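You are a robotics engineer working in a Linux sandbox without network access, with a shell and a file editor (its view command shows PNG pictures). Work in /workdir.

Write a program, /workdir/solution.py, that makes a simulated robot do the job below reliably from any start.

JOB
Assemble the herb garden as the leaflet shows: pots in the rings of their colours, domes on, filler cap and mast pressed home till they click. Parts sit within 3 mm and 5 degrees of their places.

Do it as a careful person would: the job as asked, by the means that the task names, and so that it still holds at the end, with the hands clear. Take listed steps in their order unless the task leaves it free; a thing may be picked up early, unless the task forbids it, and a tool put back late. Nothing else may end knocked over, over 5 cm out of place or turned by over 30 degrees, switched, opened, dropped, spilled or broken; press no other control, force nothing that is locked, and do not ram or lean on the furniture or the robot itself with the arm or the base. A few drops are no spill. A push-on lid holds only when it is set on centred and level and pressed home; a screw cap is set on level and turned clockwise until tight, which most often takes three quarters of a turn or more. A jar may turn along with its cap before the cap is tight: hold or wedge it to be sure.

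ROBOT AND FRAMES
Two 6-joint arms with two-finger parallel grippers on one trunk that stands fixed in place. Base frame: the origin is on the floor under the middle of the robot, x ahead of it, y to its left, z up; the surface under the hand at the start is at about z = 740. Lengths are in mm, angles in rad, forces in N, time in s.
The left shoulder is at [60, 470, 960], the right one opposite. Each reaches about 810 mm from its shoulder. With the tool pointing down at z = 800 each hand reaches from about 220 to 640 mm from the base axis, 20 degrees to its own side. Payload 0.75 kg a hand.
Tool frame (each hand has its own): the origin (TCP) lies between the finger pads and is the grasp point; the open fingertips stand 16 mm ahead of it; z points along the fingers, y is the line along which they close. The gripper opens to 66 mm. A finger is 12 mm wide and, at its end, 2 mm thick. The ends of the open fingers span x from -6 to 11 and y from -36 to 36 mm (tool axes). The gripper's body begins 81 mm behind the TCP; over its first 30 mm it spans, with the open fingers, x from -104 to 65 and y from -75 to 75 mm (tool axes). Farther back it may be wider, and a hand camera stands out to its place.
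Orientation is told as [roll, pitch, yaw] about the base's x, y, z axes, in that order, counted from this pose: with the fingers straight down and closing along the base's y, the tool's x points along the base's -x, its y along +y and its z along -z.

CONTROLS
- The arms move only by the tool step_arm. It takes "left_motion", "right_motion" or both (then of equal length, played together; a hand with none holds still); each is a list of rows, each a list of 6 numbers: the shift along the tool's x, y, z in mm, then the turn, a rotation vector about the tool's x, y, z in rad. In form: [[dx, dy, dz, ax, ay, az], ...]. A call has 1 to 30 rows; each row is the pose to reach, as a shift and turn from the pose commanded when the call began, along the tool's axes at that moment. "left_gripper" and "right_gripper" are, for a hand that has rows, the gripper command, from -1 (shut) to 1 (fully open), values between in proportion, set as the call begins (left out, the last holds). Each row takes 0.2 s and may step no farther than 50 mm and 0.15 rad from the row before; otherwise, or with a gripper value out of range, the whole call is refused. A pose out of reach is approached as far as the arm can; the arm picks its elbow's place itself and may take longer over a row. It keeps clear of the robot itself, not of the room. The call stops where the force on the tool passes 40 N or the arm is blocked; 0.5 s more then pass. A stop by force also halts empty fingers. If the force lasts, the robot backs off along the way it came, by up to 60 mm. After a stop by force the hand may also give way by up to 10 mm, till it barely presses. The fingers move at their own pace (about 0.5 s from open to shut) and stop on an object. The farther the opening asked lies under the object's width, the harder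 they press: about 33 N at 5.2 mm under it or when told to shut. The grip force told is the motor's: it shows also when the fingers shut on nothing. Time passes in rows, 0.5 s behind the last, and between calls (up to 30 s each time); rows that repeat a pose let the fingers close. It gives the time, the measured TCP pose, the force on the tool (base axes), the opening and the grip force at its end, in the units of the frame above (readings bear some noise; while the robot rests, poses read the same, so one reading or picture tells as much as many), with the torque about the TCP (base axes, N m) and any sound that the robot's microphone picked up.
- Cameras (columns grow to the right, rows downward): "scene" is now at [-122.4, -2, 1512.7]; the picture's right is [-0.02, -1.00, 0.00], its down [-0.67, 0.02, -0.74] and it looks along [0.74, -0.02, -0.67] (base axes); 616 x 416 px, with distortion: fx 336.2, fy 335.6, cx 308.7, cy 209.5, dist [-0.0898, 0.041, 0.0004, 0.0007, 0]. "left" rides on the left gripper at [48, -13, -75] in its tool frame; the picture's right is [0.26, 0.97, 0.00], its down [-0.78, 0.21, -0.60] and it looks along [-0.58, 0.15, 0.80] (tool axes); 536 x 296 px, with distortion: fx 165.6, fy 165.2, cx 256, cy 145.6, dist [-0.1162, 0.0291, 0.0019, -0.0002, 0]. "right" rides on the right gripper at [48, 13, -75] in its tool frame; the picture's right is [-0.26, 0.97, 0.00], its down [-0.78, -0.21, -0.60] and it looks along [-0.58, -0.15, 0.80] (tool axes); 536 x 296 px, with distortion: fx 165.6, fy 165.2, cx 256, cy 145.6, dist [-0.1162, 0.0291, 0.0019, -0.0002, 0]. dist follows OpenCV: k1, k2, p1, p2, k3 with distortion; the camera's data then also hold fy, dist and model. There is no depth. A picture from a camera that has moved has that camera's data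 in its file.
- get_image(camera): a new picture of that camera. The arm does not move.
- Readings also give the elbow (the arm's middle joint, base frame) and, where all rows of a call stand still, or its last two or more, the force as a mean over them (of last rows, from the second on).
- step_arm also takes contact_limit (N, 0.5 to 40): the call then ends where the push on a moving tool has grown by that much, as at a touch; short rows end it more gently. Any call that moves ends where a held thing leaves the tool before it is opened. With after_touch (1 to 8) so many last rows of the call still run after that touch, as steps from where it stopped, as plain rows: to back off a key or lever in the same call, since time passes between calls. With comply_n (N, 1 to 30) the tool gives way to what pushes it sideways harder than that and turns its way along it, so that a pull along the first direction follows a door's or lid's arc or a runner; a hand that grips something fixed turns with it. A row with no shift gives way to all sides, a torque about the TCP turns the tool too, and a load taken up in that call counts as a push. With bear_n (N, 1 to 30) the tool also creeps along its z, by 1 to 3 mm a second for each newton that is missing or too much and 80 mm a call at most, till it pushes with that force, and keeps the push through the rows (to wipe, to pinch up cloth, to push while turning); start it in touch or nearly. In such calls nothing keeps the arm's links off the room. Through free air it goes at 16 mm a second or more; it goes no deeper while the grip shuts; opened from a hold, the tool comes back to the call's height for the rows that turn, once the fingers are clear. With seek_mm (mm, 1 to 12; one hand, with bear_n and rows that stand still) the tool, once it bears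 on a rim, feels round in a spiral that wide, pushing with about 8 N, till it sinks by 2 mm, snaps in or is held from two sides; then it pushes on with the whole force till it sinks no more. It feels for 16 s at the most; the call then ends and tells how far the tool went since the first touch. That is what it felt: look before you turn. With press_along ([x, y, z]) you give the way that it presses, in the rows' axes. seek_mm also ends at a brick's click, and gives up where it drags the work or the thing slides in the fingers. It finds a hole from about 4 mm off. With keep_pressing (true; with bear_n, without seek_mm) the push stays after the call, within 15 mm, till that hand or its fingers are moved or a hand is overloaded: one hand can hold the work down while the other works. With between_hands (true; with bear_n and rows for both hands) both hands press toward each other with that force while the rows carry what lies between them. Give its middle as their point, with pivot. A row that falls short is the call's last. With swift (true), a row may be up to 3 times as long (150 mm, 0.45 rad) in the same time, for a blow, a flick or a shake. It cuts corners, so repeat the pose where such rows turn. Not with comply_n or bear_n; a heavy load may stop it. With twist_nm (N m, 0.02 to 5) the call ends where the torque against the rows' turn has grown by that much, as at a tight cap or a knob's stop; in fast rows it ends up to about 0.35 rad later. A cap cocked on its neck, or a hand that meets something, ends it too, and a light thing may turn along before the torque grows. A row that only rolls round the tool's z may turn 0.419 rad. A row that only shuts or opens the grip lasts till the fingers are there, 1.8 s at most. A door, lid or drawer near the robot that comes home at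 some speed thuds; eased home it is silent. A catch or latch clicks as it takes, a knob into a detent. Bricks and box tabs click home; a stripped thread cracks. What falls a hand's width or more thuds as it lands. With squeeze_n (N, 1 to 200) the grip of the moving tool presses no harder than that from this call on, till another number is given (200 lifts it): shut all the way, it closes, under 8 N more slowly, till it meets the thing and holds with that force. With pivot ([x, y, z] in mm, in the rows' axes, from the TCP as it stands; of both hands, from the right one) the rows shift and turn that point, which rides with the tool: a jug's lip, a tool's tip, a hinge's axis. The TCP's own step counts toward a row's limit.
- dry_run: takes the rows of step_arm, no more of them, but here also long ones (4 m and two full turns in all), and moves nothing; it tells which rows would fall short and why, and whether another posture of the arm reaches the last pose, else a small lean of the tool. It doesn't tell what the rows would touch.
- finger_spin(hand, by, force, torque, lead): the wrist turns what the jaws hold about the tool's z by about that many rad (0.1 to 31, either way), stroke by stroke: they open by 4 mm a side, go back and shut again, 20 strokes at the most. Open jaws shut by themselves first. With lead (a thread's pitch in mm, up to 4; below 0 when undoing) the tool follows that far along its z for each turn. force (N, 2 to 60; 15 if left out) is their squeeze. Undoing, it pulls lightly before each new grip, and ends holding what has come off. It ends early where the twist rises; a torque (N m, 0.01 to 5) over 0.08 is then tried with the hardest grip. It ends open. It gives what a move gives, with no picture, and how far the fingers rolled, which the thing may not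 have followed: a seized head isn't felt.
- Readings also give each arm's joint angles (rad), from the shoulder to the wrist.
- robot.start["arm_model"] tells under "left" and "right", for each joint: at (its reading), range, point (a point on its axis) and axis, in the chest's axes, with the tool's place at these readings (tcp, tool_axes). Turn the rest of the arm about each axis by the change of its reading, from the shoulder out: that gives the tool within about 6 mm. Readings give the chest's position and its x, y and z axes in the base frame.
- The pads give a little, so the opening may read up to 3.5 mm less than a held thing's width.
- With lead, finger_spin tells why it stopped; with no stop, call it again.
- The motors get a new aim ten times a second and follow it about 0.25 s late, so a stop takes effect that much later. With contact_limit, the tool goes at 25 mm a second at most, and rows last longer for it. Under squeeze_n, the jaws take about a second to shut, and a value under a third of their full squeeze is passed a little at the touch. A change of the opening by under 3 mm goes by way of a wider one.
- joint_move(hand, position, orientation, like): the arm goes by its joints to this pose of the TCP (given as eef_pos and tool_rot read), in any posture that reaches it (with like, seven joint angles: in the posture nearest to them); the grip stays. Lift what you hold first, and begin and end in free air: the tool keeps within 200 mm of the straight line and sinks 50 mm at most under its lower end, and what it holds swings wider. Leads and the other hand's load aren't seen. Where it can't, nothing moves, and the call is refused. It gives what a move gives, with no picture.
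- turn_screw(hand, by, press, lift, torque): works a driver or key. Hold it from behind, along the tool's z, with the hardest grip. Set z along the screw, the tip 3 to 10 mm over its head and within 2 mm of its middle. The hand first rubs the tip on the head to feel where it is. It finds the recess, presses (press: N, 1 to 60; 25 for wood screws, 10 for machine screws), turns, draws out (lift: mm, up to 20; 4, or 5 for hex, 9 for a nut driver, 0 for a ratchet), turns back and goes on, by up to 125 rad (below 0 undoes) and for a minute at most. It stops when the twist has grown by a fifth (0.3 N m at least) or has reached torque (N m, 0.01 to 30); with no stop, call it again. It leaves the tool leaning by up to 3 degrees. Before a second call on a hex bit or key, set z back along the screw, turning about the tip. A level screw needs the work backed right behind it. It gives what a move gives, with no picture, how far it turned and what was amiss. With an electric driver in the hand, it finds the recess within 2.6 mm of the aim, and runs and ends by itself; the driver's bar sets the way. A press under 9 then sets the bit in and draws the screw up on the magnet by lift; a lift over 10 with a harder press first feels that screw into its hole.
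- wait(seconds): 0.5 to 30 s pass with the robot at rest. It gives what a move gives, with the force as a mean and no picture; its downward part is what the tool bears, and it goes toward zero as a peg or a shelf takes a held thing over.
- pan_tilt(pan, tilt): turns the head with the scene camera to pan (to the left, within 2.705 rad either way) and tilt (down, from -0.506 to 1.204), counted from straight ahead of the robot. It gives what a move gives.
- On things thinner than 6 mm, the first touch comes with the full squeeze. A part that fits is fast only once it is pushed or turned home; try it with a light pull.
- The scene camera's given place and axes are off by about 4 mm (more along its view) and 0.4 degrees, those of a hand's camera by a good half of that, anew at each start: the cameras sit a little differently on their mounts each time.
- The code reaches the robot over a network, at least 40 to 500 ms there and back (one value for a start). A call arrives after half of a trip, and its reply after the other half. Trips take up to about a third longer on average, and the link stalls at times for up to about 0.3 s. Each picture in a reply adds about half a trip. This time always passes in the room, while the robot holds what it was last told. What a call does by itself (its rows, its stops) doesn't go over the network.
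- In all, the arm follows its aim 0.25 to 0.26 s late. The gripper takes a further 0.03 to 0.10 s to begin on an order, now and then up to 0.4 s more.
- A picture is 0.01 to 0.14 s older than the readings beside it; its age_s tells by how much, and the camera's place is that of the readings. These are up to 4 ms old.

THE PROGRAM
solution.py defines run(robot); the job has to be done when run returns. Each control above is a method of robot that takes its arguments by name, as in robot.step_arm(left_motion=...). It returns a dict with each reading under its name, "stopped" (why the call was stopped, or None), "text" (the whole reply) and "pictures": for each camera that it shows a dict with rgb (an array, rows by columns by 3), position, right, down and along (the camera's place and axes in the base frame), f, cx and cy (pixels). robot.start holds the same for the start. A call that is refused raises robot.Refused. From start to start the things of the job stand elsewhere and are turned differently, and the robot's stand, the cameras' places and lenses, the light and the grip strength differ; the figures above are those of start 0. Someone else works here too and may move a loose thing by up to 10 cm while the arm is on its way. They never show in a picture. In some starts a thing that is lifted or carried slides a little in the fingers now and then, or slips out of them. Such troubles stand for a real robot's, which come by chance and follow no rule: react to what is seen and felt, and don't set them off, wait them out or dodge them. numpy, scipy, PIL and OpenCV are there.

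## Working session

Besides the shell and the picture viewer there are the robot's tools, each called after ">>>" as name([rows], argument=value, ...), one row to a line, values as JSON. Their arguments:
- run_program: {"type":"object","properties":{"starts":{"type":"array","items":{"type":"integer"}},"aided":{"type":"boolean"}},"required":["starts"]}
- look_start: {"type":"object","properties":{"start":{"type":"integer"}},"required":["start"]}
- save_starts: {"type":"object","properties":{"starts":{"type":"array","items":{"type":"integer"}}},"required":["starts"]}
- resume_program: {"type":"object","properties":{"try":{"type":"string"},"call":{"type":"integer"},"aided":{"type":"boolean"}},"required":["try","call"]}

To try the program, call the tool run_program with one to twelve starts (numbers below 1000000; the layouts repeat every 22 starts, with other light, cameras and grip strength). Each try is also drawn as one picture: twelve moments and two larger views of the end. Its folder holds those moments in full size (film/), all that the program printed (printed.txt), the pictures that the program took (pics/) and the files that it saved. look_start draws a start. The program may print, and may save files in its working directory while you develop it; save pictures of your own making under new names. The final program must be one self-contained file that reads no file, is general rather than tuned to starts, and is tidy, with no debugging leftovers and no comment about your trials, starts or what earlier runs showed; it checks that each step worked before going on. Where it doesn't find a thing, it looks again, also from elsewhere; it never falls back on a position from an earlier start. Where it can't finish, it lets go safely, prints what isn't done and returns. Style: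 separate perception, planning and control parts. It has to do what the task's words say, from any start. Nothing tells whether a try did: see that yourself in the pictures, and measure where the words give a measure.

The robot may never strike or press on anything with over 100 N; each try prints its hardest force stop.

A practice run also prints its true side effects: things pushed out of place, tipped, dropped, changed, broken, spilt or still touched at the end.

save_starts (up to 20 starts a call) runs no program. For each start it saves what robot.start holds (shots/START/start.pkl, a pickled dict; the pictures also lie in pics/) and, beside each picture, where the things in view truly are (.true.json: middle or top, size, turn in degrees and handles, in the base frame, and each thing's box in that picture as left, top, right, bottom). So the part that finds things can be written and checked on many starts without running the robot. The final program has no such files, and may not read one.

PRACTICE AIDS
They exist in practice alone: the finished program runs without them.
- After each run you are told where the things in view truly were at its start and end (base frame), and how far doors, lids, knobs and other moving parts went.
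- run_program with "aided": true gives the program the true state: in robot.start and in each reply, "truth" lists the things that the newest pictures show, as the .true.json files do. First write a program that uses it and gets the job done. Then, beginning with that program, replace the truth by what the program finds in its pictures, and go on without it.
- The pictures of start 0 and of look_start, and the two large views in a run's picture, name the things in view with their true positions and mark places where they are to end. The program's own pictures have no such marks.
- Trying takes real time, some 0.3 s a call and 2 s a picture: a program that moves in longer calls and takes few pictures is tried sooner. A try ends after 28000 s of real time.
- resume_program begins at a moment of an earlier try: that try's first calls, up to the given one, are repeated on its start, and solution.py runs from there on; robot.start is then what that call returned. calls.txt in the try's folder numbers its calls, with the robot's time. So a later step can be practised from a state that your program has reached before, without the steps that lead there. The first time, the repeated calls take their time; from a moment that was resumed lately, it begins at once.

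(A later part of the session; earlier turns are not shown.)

```bash
cd /workdir/runs; for s in 334 339 342 356 358 362 343 344; do echo "=== $s"; f=033_start$s/log.txt; grep -E "PRESS|TOP|AGAIN|SIDE|PULL|heard|INSERT (mast|lamp|cap)|attempt|^== (press|mast|lamp|cap)" $f | cut -c1-110 | tr '\n' '|' | sed 's/  */ /g; s/|== /\n== /g' | cut -c1-420; echo; done | head -150
```

```text
=== 334
== cap: call 116, t=190|INSERT cap True|[135 step_arm] ['heard: snap']|PRESS 4.9 12 moved [-0.39 0.1 -5.17] F [-2.8, -1.3, 8.5] shut
== pressing cap: call 138, t=225|PRESS 6.9 16 moved [ 0.03 0.1 -5.58] F [-3.4, -3.7, 12.4] shut|purple pot, attempt 1: the purple pot is not where it was
== mast: call 317, t=501|INSERT mast False|INSERT mast True|PRESS 16.8 12 moved [ 1.4 0.67 -5.87] F [-2.1, -3.3, 7.8] open|PRESS 10.9 12 moved [ 0.55 -0.47 -2.19] F [-4.0, -7.1, 6.7] open|PRESS 10.0 15 moved [-0.69 -0.59 -2.19] F [-3.5, -5.8, 10.6] open|PRESS 8.5 15 moved [-0.64 -0.59 -1.71] F [-8.9, -8.9, 6.3] open|PRESS 6.8 20 moved [-1.1 -0.81 -2.65] F [-4.2, -6.4, 6.3] open|[406 step_arm] ['heard: snap']|PRESS 5.
== pressing mast: call 410, t=631|PRESS 6.3 16 moved [ 0.05 0.69 -4.02] F [-2.1, -2.6, 7.2] shut|[433 step_arm] ['heard: pop']|SIDE 2 open [-1.7, -2.6, -2.9]
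== pressing mast1: call 438, t=677|[446 step_arm] ['heard: snap']|PRESS 6.0 16 moved [-0.28 1.54 -5.22] F [-1.2, -1.6, 9.1] shut|TOP True TRUE [0.53 0.07 0. ] tilt 0|[457 step_arm] ['heard: pop']|PULL 2 open [0.3, -0.3, -3.3] 3.799730512986116
== mast1: call 460, t=715|INSERT mast True|[495 step_arm] ['heard: snap']|PRESS 12.6 12 moved [ -1.61 -0.76 -11.36] F [-4.7, -2.2, 7.8] shut|AGAIN True shut|[507 step_arm] ['heard: pop']|PULL 2 open [0.2, -0.1, -2.4] 2.000813799767343
== pressing mast2: call 511, t=794|[524 step_arm] ['heard: snap']|PRESS 9.6 16 moved [ 0.25 1.57 -8.35] F [-1.8, -1.8, 7.3] shut|TOP True TRUE [0.53 0.07 0. ] tilt 0|[537 step_arm] ['heard: pop']|PULL 2 open [-1.8, -2.0, -3.1] 2.8175787415160585
== mast2: call 540, t=838|INSERT mast False|INSERT mast False|INSERT mast True|[630 step_arm] ['heard: snap']|PRESS 12.4 12 moved [ -1.5 -0.42 -10.35] F [-7.7, -6.4, 8.6] shut|AGAIN True shut|[647 step_arm] ['heard: pop']|PULL 2 open [1.6, 2.3, -2.9] 2.0092465982133945
== pressing mast3: call 651, t=987|[659 step_arm] ['heard: snap']|PRESS 6.3 16 moved [ 0.18 -0.05 -5.31] F [-1.1, -0.9, 10.4] shut|TOP True TRUE [0.53 0.07 0. ] tilt 0|[672 step_arm] ['heard: pop']|PULL 2 open [-0.3, -0.6, -2.9] 1.8017538747004664
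== mast3: call 675, t=1026|INSERT mast True|[701 step_arm] ['heard: snap']|PRESS 9.5 12 moved [-0.31 -0.01 -7.65] F [-3.2, -1.0, 7.8] shut|AGAIN True shut|[715 step_arm] ['heard: pop']|PULL 2 open [-0.8, -1.8, -1.9] 1.7039217145879775
== lamp: call 719, t=1102|[747 step_arm] ['heard: snap']|INSERT lamp True
== pressing lamp: call 754, t=1155|PRESS 6.2 16 moved [ 0.52 0.26 -4.77] F [-0.8, -0.1, 10.2] shut|

=== 339
== cap: call 138, t=238|INSERT cap True|[165 step_arm] ['heard: snap']|PRESS 3.5 12 moved [ 0.21 -0.3 -4.28] F [0.5, -0.6, 4.4] shut
== pressing cap: call 168, t=284|PRESS 6.0 16 moved [ 0. -0.75 -5.27] F [-0.6, -3.4, 10.6] shut
== mast: call 345, t=589|INSERT mast True|[389 step_arm] ['heard: snap']|PRESS 16.2 12 moved [ -0.06 -1.23 -15.38] F [3.7, 3.8, 3.9] shut
== pressing mast: call 393, t=674|PRESS 6.3 16 moved [ 1.19 -0.1 -4.09] F [-0.3, 0.0, 6.3] shut|[415 step_arm] ['heard: pop']|[416 step_arm] ['heard: snap']|[417 step_arm] ['heard: pop']|PULL 2 open [-1.7, -1.3, -3.6] 3.993086637676356
== pressing mast1: call 421, t=724|[431 step_arm] ['heard: snap']|PRESS 4.9 16 moved [ 0.53 1.31 -3.17] F [-1.0, -2.5, 5.6] shut|TOP True TRUE [0.46 0.76 0. ] tilt 0|[444 step_arm] ['heard: pop']|PULL 2 open [0.1, -1.1, -4.3] 2.1727141985765
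== mast1: call 447, t=772|INSERT mast True|PRESS 13.7 12 moved [ -1.12 -1.02 -13.14] F [0.4, 2.7, 0.8] open|[487 step_arm] ['heard: snap']|PRESS 0.2 12 moved [ 0.89 0.48 -0.93] F [7.7, 8.8, 0.8] shut|AGAIN True shut|[501 step_arm] ['heard: pop']|PULL 2 open [0.9, 1.1, -2.6] 3.9121160608585797
== pressing mast2: call 505, t=873|[513 step_arm] ['heard: snap']|PRESS 5.7 16 moved [ 0.76 0.3 -4.43] F [2.1, 1.1, 9.8] shut|TOP True TRUE [-0.76 0.76 0. ] tilt 0|[524 step_arm] ['heard: pop']|PULL 2 open [1.7, -1.4, -3.7] 2.675982446894295
== mast2: call 527, t=917|INSERT mast False|INSERT mast True|[569 step_arm] ['heard: snap']|PRESS 22.3 12 moved [ 1.04 0.7 -20.53] F [0.7, 0.6, 4.9] shut|AGAIN True shut|[581 step_arm] ['heard: pop']|PULL 2 open [0.0, -1.7, -2.4] 3.307860377933139
== pressing mast3: call 585, t=1018|[598 step_arm] ['heard: snap']|PRESS 9.5 16 moved [ 0.32 0.75 -9. ] F [2.6, 2.0, 8.6] shut|TOP True TRUE [-0.76 0.76 0. ] tilt 0|[613 step_arm] ['heard: pop']|PULL 2 open [-0.6, 0.2, -3.0] 3.1903794297701324
== mast3: call 616, t=1070|INSERT mast True|[643 step_arm] ['heard: snap']|PRESS 14.6 12 moved [ 0.62 0.08 -12.42] F [-3.2, -2.1, 3.4] shut|AGAIN True shut|[660 step_arm] ['heard: pop']|PULL 2 open [-0.2, -1.3, -2.2] 1.4095413468038487
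== lamp: call 664, t=1157|[704 step_arm] ['heard: snap']|INSERT lamp True
== pressing lamp: call 711, t=1234|PRESS 7.3 16 moved [ 1.09 0.83 -5.36] F [-3.5, -3.2, 5.1] shut|

=== 342
== cap: call 116, t=212|INSERT cap False|INSERT cap True|[149 step_arm] ['heard: snap']|PRESS 4.0 12 moved [ 0.48 -1.15 -4.57] F [-1.1, -2.0, 10.0] shut
== pressing cap: call 152, t=264|PRESS 6.3 16 moved [ 1.14 -0.81 -5.71] F [-1.1, -1.7, 13.7] shut|purple pot, attempt 1: the purple pot is not where it was
== mast: call 355, t=597|INSERT mast False|INSERT mast True|[416 step_arm] ['heard: snap']|PRESS 22.6 12 moved [ 1.46 -2.19 -22.52] F [-0.9, -2.0, 5.9] shut
== pressing mast: call 420, t=704|PRESS 6.7 16 moved [ 1.44 -0.01 -5.4 ] F [-1.0, -0.9, 9.9] shut|SIDE 2 shut [-6.0, -7.9, 0.9]|[439 step_arm] ['heard: pop']|SIDE 4 open [-1.7, -2.7, -1.6]
== pressing mast1: call 444, t=753|[452 step_arm] ['heard: snap']|PRESS 6.0 16 moved [ 0.93 0.3 -5.36] F [0.0, -1.0, 7.3] shut|TOP True TRUE [-0.15 -0.04 0. ] tilt 0|[467 step_arm] ['heard: pop']|PULL 2 open [-0.2, 0.6, -0.3] 1.7745923973704976
== mast1: call 470, t=799|INSERT mast True|[499 step_arm] ['heard: snap']|PRESS 12.3 12 moved [ 1.45 -1.7 -10.48] F [-1.5, -2.7, 5.3] shut|AGAIN True shut|[515 step_arm] ['heard: pop']|PULL 2 open [-0.7, -1.2, -0.6] 2.0022731849545607
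== pressing mast2: call 519, t=887|[527 step_arm] ['heard: snap']|PRESS 7.1 16 moved [ 1.7 -0.21 -6.68] F [-0.8, -0.2, 8.1] shut|TOP True TRUE [0.77 0.35 0. ] tilt 0|[543 step_arm] ['heard: pop']|PULL 2 open [0.5, 0.5, -2.2] 1.9290895537723145
== mast2: call 546, t=936|INSERT mast True|[577 step_arm] ['heard: snap']|PRESS 15.5 12 moved [ 1.42 -1.59 -12.21] F [-1.1, -2.3, 4.7] shut|AGAIN True shut|[589 step_arm] ['heard: pop']|PULL 2 open [0.7, -0.5, -4.2] 1.6655939367631163
== pressing mast3: call 593, t=1021|[601 step_arm] ['heard: snap']|PRESS 6.0 16 moved [ 1.18 -0.67 -5.24] F [-0.2, 0.4, 8.6] shut|TOP True TRUE [0.77 0.35 0. ] tilt 0|[614 step_arm] ['heard: pop']|PULL 2 open [0.8, 0.1, -2.6] 2.0736879863976583
== mast3: call 617, t=1066|INSERT mast True|[658 step_arm] ['heard: snap']|PRESS 15.7 12 moved [ 1.53 -1.09 -12.01] F [-1.6, -1.4, 7.9] shut|AGAIN True shut|[674 step_arm] ['heard: pop']|PULL 2 open [-1.1, -0.3, -3.2] 2.41453139478142
== lamp: call 678, t=1170|INSERT lamp True
== pressing lamp: call 715, t=1233|PRESS 7.7 16 moved [ 0.72 -0.79 -6.23] F [1.3, -0.6, 9.3] open|pressing lamp, attempt 1: no click under the lamp
== pressing lamp1: call 729, t=1259|PRESS 6.7 16 moved [ 1.83 -0.54 -5.46] F [0.3, 0.9, 9.5] open|pressing lamp, attempt 2: no click under the lamp
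== pressing lamp2: call 743, t=1287|PRESS 6.4 16 moved [ 1.68 -0.51 -5.08] F [0.1, -0.9, 5.9] open|pressing lamp, attempt 3: no click under the lamp
== pressing lamp3: call 759, t=1318|PRESS 7.5 16 moved [ 1.39 0.01 -6.24] F [-0.1, -2.2, 12.4] open|pressing lamp, attempt 4: no click under the lamp
== pressing lamp4: call 773, t=1347|PRESS 6.5 16 moved [ 1.65 0.19 -5.13] F [0.4, -0.1, 9.9] open|pressing lamp, attempt 5: no click under the lamp
== pressing lamp5: call 787, t=1376|PRESS 7.1 16 moved [ 1.36 -0.65 -5.71] F [-0.5, -0.8, 7.1] open|pressing lamp, attempt 6: no click under the lamp|

=== 356
== cap: call 110, t=190|INSERT cap True|[136 step_arm] ['heard: snap']|PRESS 3.1 12 moved [ 0.9 -0.38 -3.41] F [0.1, 1.5, 11.2] shut
== pressing cap: call 139, t=232|PRESS 7.1 16 moved [ 0.9 -0.26 -6.43] F [-0.7, -2.3, 14.7] shut
== mast: call 306, t=498|INSERT mast True|[344 step_arm] ['heard: snap']|PRESS 13.5 12 moved [ 1.47 -0.7 -12.85] F [0.9, 1.5, 7.1] shut|[345 step_arm] ['heard: pop']
== pressing mast: call 348, t=567|[356 step_arm] ['heard: snap']|PRESS 6.0 16 moved [ 0.71 0.12 -4.48] F [0.4, 0.0, 8.6] shut|SIDE 2 shut [-8.2, -10.3, -1.6]|SIDE 4 shut [4.1, 0.9, -1.7]|SIDE 6 shut [2.5, -0.7, -4.7]|SIDE 8 shut [3.6, 0.6, -5.8]|[373 step_arm] ['heard: pop']|PULL 2 open [-2.6, -1.4, -3.5] 2.4161413398144305
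== pressing mast1: call 377, t=617|[387 step_arm] ['heard: snap']|PRESS 6.3 16 moved [-0.09 0.53 -5.86] F [-1.4, -2.6, 7.8] shut|TOP True TRUE [-0.42 -0.24 0. ] tilt 0|PULL 2 shut [-0.6, 0.1, -7.9] -0.0004911888089509375|[401 step_arm] ['heard: pop']|PULL 4 open [0.2, -0.5, -2.6] 2.40799955241539
== mast1: call 404, t=660|INSERT mast False|INSERT mast False|INSERT mast False|INSERT mast False|INSERT mast True|[496 step_arm] ['heard: snap']|PRESS 18.0 12 moved [ 1.09 -1.28 -20.71] F [-1.3, 0.9, 0.4] shut|AGAIN True shut|[508 step_arm] ['heard: pop']|PULL 2 open [-1.5, -1.5, -3.1] 2.2143863091165485
== pressing mast2: call 512, t=811|[520 step_arm] ['heard: snap']|PRESS 6.9 16 moved [-0.73 0.7 -6.41] F [0.9, -0.7, 8.3] shut|TOP True TRUE [-0.42 -0.24 0. ] tilt 0|[533 step_arm] ['heard: pop']|PULL 2 open [-0.7, -0.8, -3.5] 1.3083493954342202
== mast2: call 536, t=852|INSERT mast True|[562 step_arm] ['heard: snap']|PRESS 24.1 12 moved [ 1.53 -1.41 -23.09] F [1.1, -1.2, 6.0] shut|AGAIN True shut|PULL 2 shut [-1.5, 0.0, -8.0] -0.10051278122386975|[577 step_arm] ['heard: pop']|PULL 4 open [0.7, 0.5, -2.3] 1.6107329305350504
== pressing mast3: call 581, t=929|[589 step_arm] ['heard: snap']|PRESS 6.9 16 moved [ 0.17 0.71 -6.58] F [-1.7, -2.9, 5.8] shut|TOP True TRUE [-0.42 -0.24 0. ] tilt 0|PULL 2 shut [-2.8, -0.2, -8.8] 0.0009289290628657909|[603 step_arm] ['heard: pop']|PULL 4 open [-1.9, -1.8, -4.1] 1.8101893870403956
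== mast3: call 606, t=971|INSERT mast True|[632 step_arm] ['heard: snap']|PRESS 18.5 12 moved [ 1.42 -0.77 -17.95] F [0.7, 0.7, 7.2] shut|[633 step_arm] ['heard: pop']|AGAIN True open|[645 step_arm] ['heard: snap']|[646 step_arm] ['heard: pop']|PULL 2 open [-1.9, -2.4, -3.4] 1.5069474546110087
== lamp: call 650, t=1050|[682 step_arm] ['heard: snap']|INSERT lamp True
== pressing lamp: call 689, t=1108|PRESS 5.1 16 moved [ 1.47 0.12 -3.82] F [-0.1, 0.3, 8.5] shut|

=== 358
== cap: call 106, t=208|INSERT cap True|[127 step_arm] ['heard: snap']|PRESS 4.8 12 moved [-0.11 1.02 -5.1 ] F [2.4, 1.3, 10.5] shut
== pressing cap: call 130, t=251|PRESS 5.7 16 moved [-0.27 -0. -4.53] F [-0.4, -1.0, 13.9] shut|yellow dome, attempt 1: the yellow dome is not where it was
== mast: call 298, t=566|INSERT mast False|INSERT mast False|INSERT mast False|INSERT mast True|[408 step_arm] ['heard: snap']|PRESS 15.2 12 moved [ -0.59 -2.02 -14.94] F [2.5, -0.9, 4.0] shut
== pressing mast: call 412, t=737|PRESS 4.4 16 moved [ 0.14 1.38 -1.59] F [0.5, 0.9, 9.5] shut|SIDE 2 shut [-6.6, -10.3, 1.4]|SIDE 4 shut [-5.8, -8.0, -4.7]|[432 step_arm] ['heard: pop']|SIDE 6 open [2.9, 0.8, -3.4]
== pressing mast1: call 437, t=788|[447 step_arm] ['heard: snap']|PRESS 5.0 16 moved [-0.1 0.48 -2.62] F [0.7, 0.7, 6.5] shut|TOP True TRUE [-0.42 -0.24 0. ] tilt 0|PULL 2 shut [-0.5, -1.3, -6.6] 0.016514203141468897|[463 step_arm] ['heard: pop']|PULL 4 open [-0.1, -0.4, -3.8] 2.7654309801073396
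== mast1: call 466, t=839|INSERT mast False|INSERT mast False|INSERT mast False|INSERT mast True|[556 step_arm] ['heard: snap']|PRESS 17.8 12 moved [ -0.19 0.11 -18.97] F [0.3, 0.8, 5.2] shut|AGAIN True shut|[570 step_arm] ['heard: pop']|PULL 2 open [1.5, -0.3, -1.8] 2.4744257533063774
== pressing mast2: call 574, t=1014|[582 step_arm] ['heard: snap']|PRESS 4.6 16 moved [ 0.1 0.4 -2.11] F [0.3, 1.5, 7.4] shut|TOP True TRUE [-0.42 -0.24 0. ] tilt 0|[595 step_arm] ['heard: pop']|PULL 2 open [-0.4, -1.7, -3.2] 2.165882848810611
== mast2: call 598, t=1060|INSERT mast True|[629 step_arm] ['heard: snap']|PRESS 12.6 12 moved [ -0.9 -0.79 -12.66] F [-1.4, -0.1, 5.1] shut|AGAIN True shut|[643 step_arm] ['heard: pop']|PULL 2 open [1.1, -0.7, -3.6] 2.5637880853420256
== pressing mast3: call 647, t=1152|[659 step_arm] ['heard: snap']|PRESS 7.6 16 moved [ 0.71 1.31 -6.13] F [1.0, 0.3, 10.3] shut|TOP True TRUE [-0.73 0.71 0. ] tilt 0|[672 step_arm] ['heard: pop']|PULL 2 open [-2.5, -2.5, -2.2] 1.691362123620479
== mast3: call 675, t=1202|INSERT mast False|INSERT mast False|INSERT mast False|INSERT mast False|INSERT mast False|INSERT mast False|INSERT mast True|[855 step_arm] ['heard: snap']|PRESS 12.8 12 moved [ -1.26 -0.18 -11.32] F [-0.6, -1.4, 1.7] shut|AGAIN True shut|[869 step_arm] ['heard: pop']|PULL 2 open [-0.2, -1.8, -4.2] 1.2801810532356512
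== lamp: call 873, t=1499|INSERT lamp True
== pressing lamp: call 916, t=1581|[926 step_arm] ['heard: snap']|PRESS 5.6 16 moved [-0.59 0.51 -4.18] F [-0.7, -1.3, 5.9] shut|

=== 362
== cap: call 111, t=184|INSERT cap True|[142 step_arm] ['heard: snap']|PRESS 3.6 12 moved [-0.46 1.69 -3.54] F [0.2, 0.1, 4.4] shut
== pressing cap: call 145, t=224|PRESS 5.5 16 moved [-0.66 0.86 -4.4 ] F [-0.5, -1.2, 12.0] shut
== mast: call 323, t=479|INSERT mast False|INSERT mast True|[385 step_arm] ['heard: snap']|PRESS 14.9 12 moved [ -0.05 0.72 -10.45] F [-0.2, -0.9, 4.4] shut
== pressing mast: call 389, t=568|PRESS 6.6 16 moved [ 0.32 1.25 -3.64] F [-0.3, 0.4, 8.4] shut|SIDE 2 shut [-7.5, -8.4, -1.2]|[410 step_arm] ['heard: pop']|SIDE 4 open [-2.5, -2.5, -2.2]
== pressing mast1: call 415, t=611|[423 step_arm] ['heard: snap']|PRESS 5.6 16 moved [ 0.25 1.17 -3.01] F [-3.6, -1.9, 9.3] shut|TOP True TRUE [-0.45 0.36 0. ] tilt 0|[436 step_arm] ['heard: pop']|PULL 2 open [-1.3, -2.6, -3.3] 1.9911880962831674
== mast1: call 439, t=648|INSERT mast True|[484 step_arm] ['heard: snap']|PRESS 15.9 12 moved [ -1.04 0.22 -12.23] F [-0.9, -1.1, 3.4] shut|AGAIN True shut|PULL 2 shut [-0.6, 0.9, -7.4] 0.49409184196167644|[499 step_arm] ['heard: pop']|PULL 4 open [-0.3, -0.9, -3.7] 2.885891479147972
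== pressing mast2: call 503, t=744|[516 step_arm] ['heard: snap']|PRESS 5.4 16 moved [ 1.01 1.31 -3.58] F [0.2, 0.1, 11.2] shut|TOP True TRUE [-0.45 0.36 0. ] tilt 0|[527 step_arm] ['heard: pop']|PULL 2 open [-1.6, -1.5, -3.3] 1.9903235415346217
== mast2: call 530, t=783|INSERT mast False|INSERT mast True|[573 step_arm] ['heard: snap']|PRESS 10.5 12 moved [-0.72 0.42 -7.58] F [-2.5, -3.0, 7.0] shut|AGAIN True shut|[585 step_arm] ['heard: pop']|PULL 2 open [-0.9, -0.2, -3.3] 1.4954849569551243
== pressing mast3: call 589, t=871|[597 step_arm] ['heard: snap']|PRESS 5.9 16 moved [ 0.65 0.95 -3.63] F [-1.1, -0.9, 7.7] shut|TOP True TRUE [ 1.16 -0.57 0. ] tilt 0|[612 step_arm] ['heard: pop']|PULL 2 open [-1.5, -2.6, -3.9] 2.1950056539725438
== mast3: call 615, t=909|INSERT mast True|[651 step_arm] ['heard: snap']|PRESS 21.7 12 moved [ -0.83 0.29 -18.85] F [-2.7, -0.7, 3.7] shut|AGAIN True shut|PULL 2 shut [-1.0, -0.7, -8.9] 0.10474308569598634|[668 step_arm] ['heard: pop']|PULL 4 open [-1.6, -1.2, -4.0] 2.491920322776309
== lamp: call 672, t=994|[701 step_arm] ['heard: snap']|INSERT lamp True
== pressing lamp: call 708, t=1045|PRESS 5.0 16 moved [ 0.7 1.76 -2.89] F [-0.6, 0.4, 11.1] shut|

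=== 343
== cap: call 131, t=238|INSERT cap True|[152 step_arm] ['heard: snap']|PRESS 3.6 12 moved [-0.7 0.4 -3.45] F [2.3, 0.8, 13.8] shut
== pressing cap: call 155, t=279|PRESS 5.0 16 moved [-0.31 0.55 -3.53] F [0.1, -1.7, 10.5] shut
== mast: call 357, t=611|INSERT mast False|INSERT mast True|[405 step_arm] ['heard: snap']|PRESS 12.4 12 moved [ -0.34 -0.77 -11.94] F [1.5, 1.0, 5.1] shut
== pressing mast: call 409, t=701|PRESS 5.1 16 moved [-0.34 -0.24 -1.93] F [-1.2, -0.4, 6.1] shut|[431 step_arm] ['heard: pop']|SIDE 2 open [-1.5, -3.4, -0.4]
== pressing mast1: call 436, t=752|[446 step_arm] ['heard: snap']|PRESS 4.8 16 moved [ 0.32 0.16 -2.25] F [-0.8, -0.6, 5.8] shut|TOP True TRUE [ 0.87 -0.15 0. ] tilt 0|[457 step_arm] ['heard: pop']|PULL 2 open [-2.5, -3.2, -3.3] 2.1986554921132893
== mast1: call 460, t=798|INSERT mast True|[488 step_arm] ['heard: snap']|PRESS 17.9 12 moved [ -0.48 -0.02 -17.44] F [-3.7, -2.2, 6.9] shut|AGAIN True shut|[500 step_arm] ['heard: pop']|PULL 2 open [-0.6, -3.1, -3.3] 1.3004446726816923
== pressing mast2: call 504, t=884|[517 step_arm] ['heard: snap']|PRESS 4.3 16 moved [ 0.12 1.85 -1.57] F [0.4, -0.7, 6.7] shut|TOP True TRUE [ 0.87 -0.15 0. ] tilt 0|PULL 2 shut [-0.8, -1.4, -8.7] 0.10199659871420863|[529 step_arm] ['heard: pop']|PULL 4 open [-1.2, -0.3, -3.5] 2.699968697104282
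== mast2: call 532, t=934|INSERT mast True|[558 step_arm] ['heard: snap']|PRESS 17.0 12 moved [ -0.8 -0.01 -15.08] F [0.5, 2.5, 3.7] shut|AGAIN True shut|[573 step_arm] ['heard: pop']
== pressing mast3: call 577, t=1018|[585 step_arm] ['heard: snap']|PRESS 5.3 16 moved [ 0.88 0.72 -2.21] F [-0.5, 0.0, 6.8] shut|TOP True TRUE [-0.05 -0.56 0. ] tilt 0|[597 step_arm] ['heard: pop']
== mast3: call 600, t=1062|INSERT mast False|INSERT mast True|[654 step_arm] ['heard: snap']|PRESS 9.5 12 moved [-0.4 -0.33 -9.38] F [-0.5, -1.6, 4.8] shut|AGAIN True shut|[668 step_arm] ['heard: pop']|PULL 2 open [-1.2, -2.2, -4.1] 1.8939097185854052
== lamp: call 672, t=1183|INSERT lamp True
== pressing lamp: call 706, t=1244|[714 step_arm] ['heard: snap']|PRESS 4.4 16 moved [ 1.65 0.91 -2.97] F [0.2, 1.3, 10.5] shut|

=== 344
== cap: call 104, t=175|INSERT cap True|[127 step_arm] ['heard: snap']|PRESS 2.9 12 moved [-0.73 1.3 -2.64] F [1.3, 1.0, 10.4] shut
== pressing cap: call 130, t=210|PRESS 4.7 16 moved [-0.25 1.06 -1.92] F [-0.5, -2.2, 7.6] shut
== mast: call 321, t=477|INSERT mast True|[358 step_arm] ['heard: snap']|PRESS 16.2 12 moved [ -1.48 -0.12 -15.26] F [-6.6, -5.5, 9.7] shut
== pressing mast: call 362, t=541|PRESS 5.9 16 moved [-0.19 1.32 -2.27] F [-3.1, -4.0, 9.7] shut|[385 step_arm] ['heard: pop']|SIDE 2 open [-0.2, -0.1, -0.9]
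== pressing mast1: call 390, t=584|[398 step_arm] ['heard: snap']|PRESS 4.5 16 moved [-0.63 0.77 -1.17] F [-1.7, -0.8, 4.7] shut|TOP True TRUE [0.77 0.35 0. ] tilt 0|[414 step_arm] ['heard: pop']|PULL 2 open [-1.3, -1.9, -1.3] 1.6744502026053851
== mast1: call 417, t=624|INSERT mast False|INSERT mast False|INSERT mast False|INSERT mast False|INSERT mast False|INSERT mast False|INSERT mast False|mast, attempt 1: the mast does not go in
== mast2: call 558, t=785|INSERT mast True|[580 step_arm] ['heard: snap']|PRESS 10.0 12 moved [-1.82 0.49 -7.26] F [-5.3, -3.1, 7.4] shut|AGAIN True shut|[597 step_arm] ['heard: pop']|PULL 2 open [-2.3, -3.4, -2.9] 2.2698790274516796
== pressing mast2: call 601, t=856|[609 step_arm] ['heard: snap']|PRESS 5.2 16 moved [-0.31 0.91 -2.12] F [-2.5, -1.2, 4.9] shut|TOP True TRUE [-0.15 -0.04 0. ] tilt 0|[625 step_arm] ['heard: pop']|PULL 2 open [-1.9, -2.3, -0.5] 1.3814965174065037
== mast3: call 628, t=896|INSERT mast True|[654 step_arm] ['heard: snap']|PRESS 15.1 12 moved [ -1.46 -0.32 -13.7 ] F [-5.3, -6.9, 5.1] shut|AGAIN True shut|[671 step_arm] ['heard: pop']|PULL 2 open [-2.1, -3.6, -2.0] 1.27665596200643
== pressing mast3: call 675, t=970|[683 step_arm] ['heard: snap']|PRESS 6.3 16 moved [ 0.39 1.53 -3.33] F [1.1, 0.5, 6.5] shut|TOP True TRUE [-0.15 -0.04 0. ] tilt 0|[694 step_arm] ['heard: pop']|PULL 2 open [-1.2, -1.4, -2.8] 1.4707937358683694
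== mast4: call 697, t=1007|INSERT mast True|[729 step_arm] ['heard: snap']|PRESS 11.9 12 moved [-0.89 -0.14 -9.27] F [0.2, -1.0, 7.7] shut|AGAIN True shut|[746 step_arm] ['heard: pop']|PULL 2 open [-2.9, -2.9, -3.0] 2.3655833451451826
== lamp: call 750, t=1086|INSERT lamp True
== pressing lamp: call 787, t=1142|[795 step_arm] ['heard: snap']|PRESS 6.1 16 moved [-0.13 0.42 -3.67] F [-1.9, -2.1, 4.6] shut|
```

```bash
cd /workdir/runs; awk '/^== mast3:/,/^== lamp/' 033_start358/log.txt | cut -c1-170 | head -110
```

```text
== mast3: call 675, t=1202
v297 holds mast opening 15.0 tilt 0.5 slip [ 0.05 0.02 -0.03] 0.2 mast 0.88/98
v298 off [-1.84 2.76 68.7 ] rot [ 0.26 -0.64 -0.3 ] F [-0.5, -0.1, 1.2] trough 0.95/173 | mast 0.88/157 TRUE [-0.4 2.92 67. ] tilt 1
v299 off [ 1.03 3.12 67.44] rot [ 0.09 -0.53 -0.76] F [0.2, -1.1, 0.3] trough 0.97/147 | mast 0.74/122 | mast 0.76/121 TRUE [-0.09 1.97 65. ] tilt 1
v300 holds mast opening 15.0 tilt 0.2 slip [ 0.04 0.04 -0.01] 0.2 mast 0.94/108
v301 off [-0.31 -0.71 62.15] rot [-0.01 0.13 -0.27] F [-0.7, -1.3, -0.1] trough 0.95/151 | mast 0.77/114 | mast 0.66/99 TRUE [-1.37 -0.55 60. ] tilt 0
v302 off [ 0.39 1.28 58. ] rot [ 0.05 -0.06 -0.19] F [1.4, 1.0, 1.3] trough 0.90/143 | mast 0.81/116 TRUE [-0.73 0.71 56. ] tilt 0
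v303 off [ 0.83 -0.32 56.42] rot [-0.17 0.18 -0.23] F [0.8, 0.0, 1.1] trough 0.89/142 | mast 0.75/110 | mast 0.79/114 TRUE [-1.37 -0.55 55. ] tilt 0
v304 off [ 1.36 -1.11 53.62] rot [-0.36 0.06 -0.31] F [-0.3, -0.3, 0.6] trough 0.89/169 | mast 0.82/171 TRUE [-1.37 -0.55 54. ] tilt 0
v305 off [ 0.98 0.49 54.22] rot [-0.18 0.03 0.05] F [0.0, 0.5, 0.5] trough 0.95/165 | mast 0.81/167 TRUE [-0.73 0.71 55. ] tilt 0
v306 off [ 1.96 0.46 53.06] rot [-0.33 0.11 -0.22] F [0.5, 0.3, -0.7] trough 0.97/141 | mast 0.76/110 | mast 0.77/112 TRUE [-0.73 0.71 54. ] tilt 0
v307 off [ 0.15 0.87 54.65] rot [-0.02 0.01 -0.06] F [2.9, 1.2, 1.1] trough 0.91/149 | mast 0.75/108 | mast 0.75/108 TRUE [-1.68 0.4 56. ] tilt 0
v308 off [ 1.05 -0.23 52.84] rot [-0.14 0.15 0.25] F [1.0, 0.8, 0.1] trough 0.88/166 | mast 0.79/168 | mast 0.79/168 TRUE [-0.73 0.71 54. ] tilt 0
v309 holds mast opening 15.0 tilt 1.4 slip [-0.99 -0.22 0.92] 2.2 mast 0.88/95
v310 off [ 0.71 1.6 48.14] rot [-0.48 -0.26 0.13] F [0.7, 0.7, 8.2] trough 0.95/159 | mast 0.81/170 TRUE [-2.63 0.09 50. ] tilt 0
INSERT mast False
v311 off [-0.22 0.97 62.58] rot [0.09 0.17 0.18] F [1.9, 1.0, 0.7] trough 0.94/165 | mast 0.85/157 TRUE [-2.94 1.04 64. ] tilt 1
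v312 off [-0.96 -0.95 56.65] rot [0.15 0. 0.14] F [1.9, 2.0, 2.0] trough 0.95/162 | mast 0.79/159 | mast 0.80/168 TRUE [-3.28 -1.17 58. ] tilt 1
v313 off [-0.98 -1.86 55.21] rot [0.21 0.21 0.03] F [1.4, 1.1, 0.5] trough 0.97/142 | mast 0.68/101 | mast 0.66/99 TRUE [-2.97 -2.12 56. ] tilt 1
v314 off [ 0.66 -1. 55.19] rot [-0.17 0.02 -0.1 ] F [1.7, 2.0, 1.2] trough 0.90/145 | mast 0.71/106 | mast 0.73/107 TRUE [-2.02 -1.81 56. ] tilt 0
v315 off [ 1.24 -0.78 55.42] rot [-0.25 0.15 -0.15] F [-2.0, -1.2, -1.2] trough 0.91/146 | mast 0.83/118 TRUE [-1.37 -0.55 56. ] tilt 0
v316 off [-1.35 -0.07 55.92] rot [ 0.21 -0.08 0.09] F [3.4, 1.8, 1.0] trough 0.91/149 | mast 0.72/108 | mast 0.71/107 TRUE [-2.33 -0.86 57. ] tilt 0
v317 off [-0.57 0.84 57.72] rot [ 0.01 -0.06 -0.44] F [1.7, 1.0, 0.3] trough 0.94/153 | mast 0.78/118 | mast 0.78/114 TRUE [-2.63 0.09 58. ] tilt 0
v318 off [-0.94 0.53 56.98] rot [ 0.09 -0.19 0.04] F [1.7, 1.3, 0.7] trough 0.92/150 | mast 0.75/110 | mast 0.75/110 TRUE [-2.33 -0.86 58. ] tilt 0
v319 off [ 0.02 -0.35 56.23] rot [-0.01 -0.26 0.4 ] F [-0.2, 0.4, 0.3] trough 0.89/171 | mast 0.83/163 TRUE [-2.02 -1.81 57. ] tilt 0
v320 holds mast opening 15.0 tilt 1.4 slip [-0.53 -0.15 0.38] 1.1 mast 0.80/95
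v321 off [-0.52 0.77 47.64] rot [ 0.06 -0.28 0.09] F [0.9, 0.5, 5.9] trough 0.95/161 | mast 0.79/165 | mast 0.81/168 TRUE [-3.59 -0.22 50. ] tilt 1
INSERT mast False
v322 off [-0.32 0.25 63.35] rot [ 0.17 -0.02 0.22] F [1.3, 1.5, -0.4] trough 0.95/169 | mast 0.88/158 TRUE [-2.63 0.09 65. ] tilt 1
v323 off [-0.92 0.08 59.55] rot [ 0.44 -0.09 0.18] F [2.3, 0.9, 0.9] trough 0.95/167 | mast 0.87/160 TRUE [-2.63 0.09 61. ] tilt 1
v324 off [-1.07 -0.4 59.39] rot [ 0.46 -0.06 0.1 ] F [1.8, 0.8, 0.7] trough 0.95/164 | mast 0.86/158 TRUE [-3.28 -1.17 61. ] tilt 1
v325 off [-0.94 -0.3 59.42] rot [ 0.02 -0.21 -0.06] F [-0.5, -0.6, -0.7] trough 0.95/164 | mast 0.88/160 TRUE [-3.28 -1.17 61. ] tilt 0
v326 off [-1.21 -1.48 58.31] rot [-0.03 0.03 -0.01] F [-0.3, -0.3, -0.9] trough 0.96/144 | mast 0.71/104 | mast 0.71/104 TRUE [-3.28 -1.17 60. ] tilt 0
v327 off [ 1.19 0.38 54.35] rot [-0.19 -0.17 -0.26] F [-1.8, -0.6, -0.6] trough 0.90/146 | mast 0.73/106 | mast 0.73/104 TRUE [-1.37 -0.55 55. ] tilt 0
v328 off [-0.15 0.24 55.55] rot [ 0.06 0.06 -0.18] F [-0.5, -0.7, -0.4] trough 0.91/150 | mast 0.74/111 | mast 0.77/111 TRUE [-1.68 0.4 57. ] tilt 0
v329 off [ 1.54 0.83 54.33] rot [-0.23 -0.08 -0.04] F [-1.8, 0.1, -1.6] trough 0.90/171 | mast 0.82/168 TRUE [-1.68 0.4 56. ] tilt 0
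v330 off [ 2.31 -0.86 54.41] rot [-0.39 0.06 0.14] F [-0.7, -2.1, -0.3] trough 0.95/168 | mast 0.76/158 | mast 0.79/165 TRUE [-1.06 -1.5 57. ] tilt 0
v331 off [ 0.09 -2.86 54.61] rot [-0.02 0.32 0.34] F [0.9, -0.7, 0.8] trough 0.95/164 | mast 0.81/168 TRUE [-2.97 -2.12 58. ] tilt 1
v332 off [ 1.19 0.38 54.75] rot [-0.29 -0.17 -0.04] F [1.8, 1.0, -0.3] trough 0.94/164 | mast 0.82/168 TRUE [-1.68 0.4 58. ] tilt 0
v333 off [-0.73 -1.93 54.8 ] rot [ 0.06 0.14 -0.01] F [1.3, 0.5, -0.2] trough 0.97/143 | mast 0.68/104 | mast 0.75/108 TRUE [-2.97 -2.12 58. ] tilt 1
v334 holds mast opening 15.0 tilt 0.5 slip [ 0.92 0.32 -1.19] 0.8 mast 0.88/102
v335 off [-3.01 1.3 45.48] rot [ 0.55 -0.27 0.27] F [1.4, 0.8, 1.5] trough 0.91/144 | mast 0.80/106 TRUE [-3.59 -0.22 50. ] tilt 1
v336 holds mast opening 15.0 tilt 0.5 slip [ 0.17 0.03 -0.15] 0.1 mast 0.87/100
v337 off [-4.5 4. 45.23] rot [ 0.74 -0.43 -0.31] F [0.5, 0.3, 3.3] trough 0.88/143 | mast 0.78/114 | mast 0.78/114 TRUE [-5.15 1.38 50. ] tilt 1
v338 holds mast opening 15.0 tilt 0.4 slip [-0.22 -0.02 0.1 ] 1.1 mast 0.86/100
v339 off [-4.63 4.12 44.97] rot [ 0.26 -0.28 -0.76] F [3.8, 1.9, 10.2] trough 0.91/139 | mast 0.75/110 | mast 0.67/106 TRUE [-6.41 2.02 50. ] tilt 1
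v340 holds mast opening 15.0 tilt 0.3 slip [ 0.01 0. -0.16] 1.5 mast 0.86/98
v341 off [-4.77 3.91 44.88] rot [ 0.33 -0.23 -0.69] F [4.4, 2.5, 10.0] trough 0.90/137 | mast 0.74/108 | mast 0.75/109 TRUE [-6.41 2.02 50. ] tilt 1
INSERT mast False
v342 off [ 4.02 1.05 63.71] rot [-0.72 0.23 -0.51] F [2.2, 1.8, 0.3] trough 0.97/145 | mast 0.73/113 | mast 0.73/115 TRUE [ 0.53 0.07 68. ] tilt 1
v343 off [ 2.74 0.13 57.64] rot [-0.25 0.18 -0.51] F [2.8, 1.8, -0.2] trough 0.94/146 | mast 0.72/111 | mast 0.76/113 TRUE [ 0.2 -2.14 61. ] tilt 0
v344 off [ 2.31 -1.26 56.02] rot [-0.08 0.22 -0.09] F [1.7, 0.2, -0.9] trough 0.94/144 | mast 0.74/109 | mast 0.74/110 TRUE [-0.45 -3.4 59. ] tilt 1
v345 off [ 2.88 -2.64 54.66] rot [-0.35 -0.52 0.43] F [0.7, 0.7, -1.9] trough 0.90/176 | mast 0.80/168 | mast 0.80/168 TRUE [ 0.81 -4.05 59. ] tilt 1
v346 off [ 1.75 -1.47 59.88] rot [ 0.02 -0.06 0.41] F [2.4, 1.2, -0.2] trough 0.95/170 | mast 0.79/159 | mast 0.79/159 TRUE [ 0.2 -2.14 63. ] tilt 0
v347 off [ 1.87 -2.09 58.81] rot [-0.01 0.1 0.36] F [1.8, 1.3, -0.1] trough 0.97/142 | mast 0.78/128 | mast 0.80/127 TRUE [ 1.15 -1.83 62. ] tilt 0
v348 holds mast opening 15.0 tilt 0.3 slip [-0.26 -0.02 -0.01] 1.6 mast 0.82/91
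v349 off [ 0.65 0.67 46.06] rot [ 0.51 -0.26 0.45] F [1.8, 2.1, 1.5] trough 0.96/134 | mast 0.73/121 | mast 0.72/120 TRUE [ 0.84 -0.88 51. ] tilt 1
INSERT mast False
v350 off [-0.56 -0.34 64.13] rot [ 0.21 -0.11 0.08] F [0.9, 0.4, 0.2] trough 0.96/144 | mast 0.70/112 | mast 0.73/113 TRUE [-0.42 -0.24 69. ] tilt 0
v351 off [ 0.17 0.37 62.49] rot [ 0.43 -0. -0.24] F [-0.9, -0.6, 0.7] trough 0.96/144 | mast 0.73/111 | mast 0.73/111 TRUE [-0.42 -0.24 67. ] tilt 1
v352 off [ 0.54 1.57 60.52] rot [ 0.26 -0.13 -0.5 ] F [0.7, 0.0, 0.8] trough 0.97/152 | mast 0.75/114 | mast 0.76/114 TRUE [-0.73 0.71 65. ] tilt 1
v353 off [ 1.75 1.13 58.4 ] rot [-0.04 -0.45 0.03] F [-0.3, 0.2, 0.2] trough 0.92/174 | mast 0.80/163 TRUE [-0.42 -0.24 63. ] tilt 0
v354 off [ 0.23 -0.7 55.97] rot [0.02 0.23 0.19] F [-0.4, 0.4, 1.5] trough 0.95/166 | mast 0.79/164 | mast 0.80/172 TRUE [-1.37 -0.55 60. ] tilt 0
v355 off [ 1.11 -0.86 54.42] rot [-0.22 0.34 0.23] F [0.2, 1.0, 0.2] trough 0.95/166 | mast 0.77/162 | mast 0.78/161 TRUE [-0.42 -0.24 61. ] tilt 1
v356 off [ 1.37 0.46 54.45] rot [-0.33 0.18 0.21] F [1.8, 0.8, 0.9] trough 0.95/165 | mast 0.80/168 | mast 0.79/170 TRUE [-0.73 0.71 61. ] tilt 0
v357 off [ 2.42 -0.27 52.81] rot [-0.41 0.25 0.15] F [2.3, 0.5, 0.8] trough 0.97/140 | mast 0.78/110 | mast 0.69/105 TRUE [ 0.22 1.02 59. ] tilt 1
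v358 off [ 0.89 1.34 55.02] rot [-0.09 -0.02 -0.4 ] F [2.2, 1.1, 1.4] trough 0.94/146 | mast 0.69/103 | mast 0.69/103 TRUE [-1.04 1.66 62. ] tilt 0
v359 off [ 1.5 0.75 53.72] rot [-0.22 -0.01 -0.36] F [1.4, 0.3, 0.3] trough 0.91/171 | mast 0.79/168 | mast 0.79/169 TRUE [-0.73 0.71 60. ] tilt 0
v360 holds mast opening 15.0 tilt 0.7 slip [-0.6 -0.13 0.53] 0.3 mast 0.80/93
v361 off [ 0.39 2.45 45.75] rot [ 0.27 -0.43 0.17] F [0.2, 0.3, 1.5] trough 0.95/159 | mast 0.81/174 TRUE [-1.99 1.35 51. ] tilt 1
v362 holds mast opening 15.0 tilt 1.0 slip [-1.08 -0.17 -0.29] 1.2 mast 0.80/84
v363 off [-1.36 3.45 46.02] rot [ 0.51 -0.53 0.22] F [1.7, 0.3, 4.7] trough 0.93/156 | mast 0.77/166 | mast 0.78/167 TRUE [-3.25 1.99 50. ] tilt 1
INSERT mast False
v364 off [-0.17 -1.61 61.72] rot [0.01 0.27 0.23] F [2.4, 1.1, 0.8] trough 0.94/164 | mast 0.87/160 TRUE [-3.28 -1.17 65. ] tilt 1
v365 off [-1.4 -1.24 59.46] rot [ 0.18 -0.05 0.15] F [1.8, 0.7, 0.4] trough 0.94/162 | mast 0.87/162 TRUE [-4.23 -1.48 63. ] tilt 0
v366 off [-1.27 -2.08 58.79] rot [-0.12 0.04 -0.17] F [0.7, 0.8, 0.4] trough 0.96/146 | mast 0.72/112 | mast 0.74/122 TRUE [-2.97 -2.12 61. ] tilt 0
v367 off [-0.36 0.22 57.11] rot [ 0.01 -0.08 -0.42] F [2.4, 1.1, 1.7] trough 0.95/152 | mast 0.69/108 | mast 0.70/108 TRUE [-2.33 -0.86 60. ] tilt 0
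v368 off [-2.6 -0.48 58.64] rot [ 0.35 -0.09 -0.1 ] F [0.2, 1.0, 0.5] trough 0.95/154 | mast 0.70/118 | mast 0.74/119 TRUE [-3.28 -1.17 60. ] tilt 1
v369 off [-1.46 0.08 58.61] rot [ 0.13 -0.1 -0.06] F [0.2, 1.3, 0.1] trough 0.97/148 | mast 0.70/112 | mast 0.71/115 TRUE [-1.37 -0.55 60. ] tilt 0
v370 off [ 0.01 0.02 58.45] rot [-0.16 0.14 -0.39] F [-0.4, -0.3, 0.8] trough 0.97/148 | mast 0.70/112 | mast 0.70/110 TRUE [-0.42 -0.24 59. ] tilt 0
v371 off [ 0.34 -0.93 57.82] rot [-0.21 0.08 0.02] F [-1.4, -1.0, -0.5] trough 0.95/165 | mast 0.80/161 | mast 0.81/165 TRUE [-0.42 -0.24 58. ] tilt 0
v372 holds mast opening 15.0 tilt 2.6 slip [ 0.21 -0.04 0.79] 1.8 mast 0.81/84
v373 off [ 1.11 0.52 47.9 ] rot [-0.78 -0.23 0.06] F [0.7, -1.0, 6.9] trough 0.95/161 | mast 0.82/173 TRUE [-2.33 -0.86 48. ] tilt 1
INSERT mast False
v374 off [-1.14 -1.31 61.61] rot [0.14 0.08 0.17] F [0.3, 1.8, 0.5] trough 0.95/165 | mast 0.86/159 TRUE [-2.33 -0.86 61. ] tilt 1
v375 off [-1.59 -3.33 59.12] rot [0.22 0.1 0.2 ] F [1.0, 0.2, 1.7] trough 0.95/162 | mast 0.87/163 TRUE [-2.66 -3.07 58. ] tilt 1
v376 off [-0.54 -2.31 57.65] rot [0.05 0.04 0.1 ] F [0.0, 0.9, 0.6] trough 0.95/163 | mast 0.84/160 TRUE [-2.02 -1.81 57. ] tilt 1
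v377 off [-1.66 -2.91 56.83] rot [0.47 0.33 0.2 ] F [-0.7, -0.9, -0.3] trough 0.95/138 | mast 0.76/121 | mast 0.77/124 TRUE [-2.02 -1.81 56. ] tilt 1
v378 off [-1.65 -0.42 58.23] rot [ 0.09 -0.27 0.04] F [1.4, 1.0, 1.8] trough 0.95/137 | mast 0.75/123 | mast 0.74/121 TRUE [-1.37 -0.55 57. ] tilt 0
v379 off [-0.46 -0.38 57.05] rot [-0.14 -0.17 -0.07] F [1.6, 0.7, 0.9] trough 0.96/145 | mast 0.71/116 | mast 0.70/114 TRUE [-1.37 -0.55 56. ] tilt 0
v380 off [ 0.17 -3.03 55.04] rot [-0.14 0.36 -0.22] F [1.1, 1.6, 1.2] trough 0.97/145 | mast 0.77/125 | mast 0.78/127 TRUE [-0.76 -2.45 53. ] tilt 0
v381 off [ 0.07 -1.34 55.53] rot [-0.19 -0.07 0.18] F [1.5, 0.0, 0.9] trough 0.97/145 | mast 0.81/130 TRUE [-1.06 -1.5 54. ] tilt 0
v382 off [ 0.92 -1.99 53.38] rot [-0.33 -0.14 0.06] F [1.6, 0.7, 0.8] trough 0.96/163 | mast 0.80/170 | mast 0.80/168 TRUE [-0.11 -1.19 53. ] tilt 0
v383 holds mast opening 15.0 tilt 1.8 slip [ 0.66 0.12 -0.54] 0.7 mast 0.81/85
v384 off [ 1.47 0.37 43.8 ] rot [-0.33 -0.4 0.09] F [0.2, 0.6, 1.8] trough 0.95/163 | mast 0.79/171 | mast 0.79/170 TRUE [-0.42 -0.24 43. ] tilt 0
v385 holds mast opening 15.0 tilt 1.2 slip [ 0.43 0.19 -0.29] 0.1 mast 0.79/83 | mast 0.74/81 | mast 0.73/80 | mast 0.53/50 | mast 0.48/56
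v386 off [ 0.92 1.09 31.12] rot [-0.03 -0.19 0.11] F [0.8, -1.0, 2.2] trough 0.94/158 | mast 0.71/165 | mast 0.71/166 TRUE [-0.73 0.71 30. ] tilt 0
v387 holds mast opening 15.0 tilt 0.8 slip [ 0.27 0.1 -0.39] 0.3 mast 0.75/85 | mast 0.75/85 | mast 0.75/85 | mast 0.46/60 | mast 0.50/58
v388 off [ 1.42 0.96 12.76] rot [-0.08 -0.05 0.1 ] F [0.7, -0.2, 1.7] trough 0.94/157 | mast 0.68/144 | mast 0.71/151 TRUE [-0.73 0.71 11. ] tilt 0
INSERT mast True
[855 step_arm] ['heard: snap']
PRESS 12.8 12 moved [ -1.26 -0.18 -11.32] F [-0.6, -1.4, 1.7] shut
AGAIN True shut
v392 close_in mast [ 1.79 -0.08 -0.31 0.05 -0.19 -0.13] lean 40 trough 0.76/94 | mast 0.85/100 | trough 0.80/116 | mast 0.86/106 | trough 0.81/112 | mast 0.88/111 | troug
[869 step_arm] ['heard: pop']
PULL 2 open [-0.2, -1.8, -4.2] 1.2801810532356512
== lamp: call 873, t=1499
```

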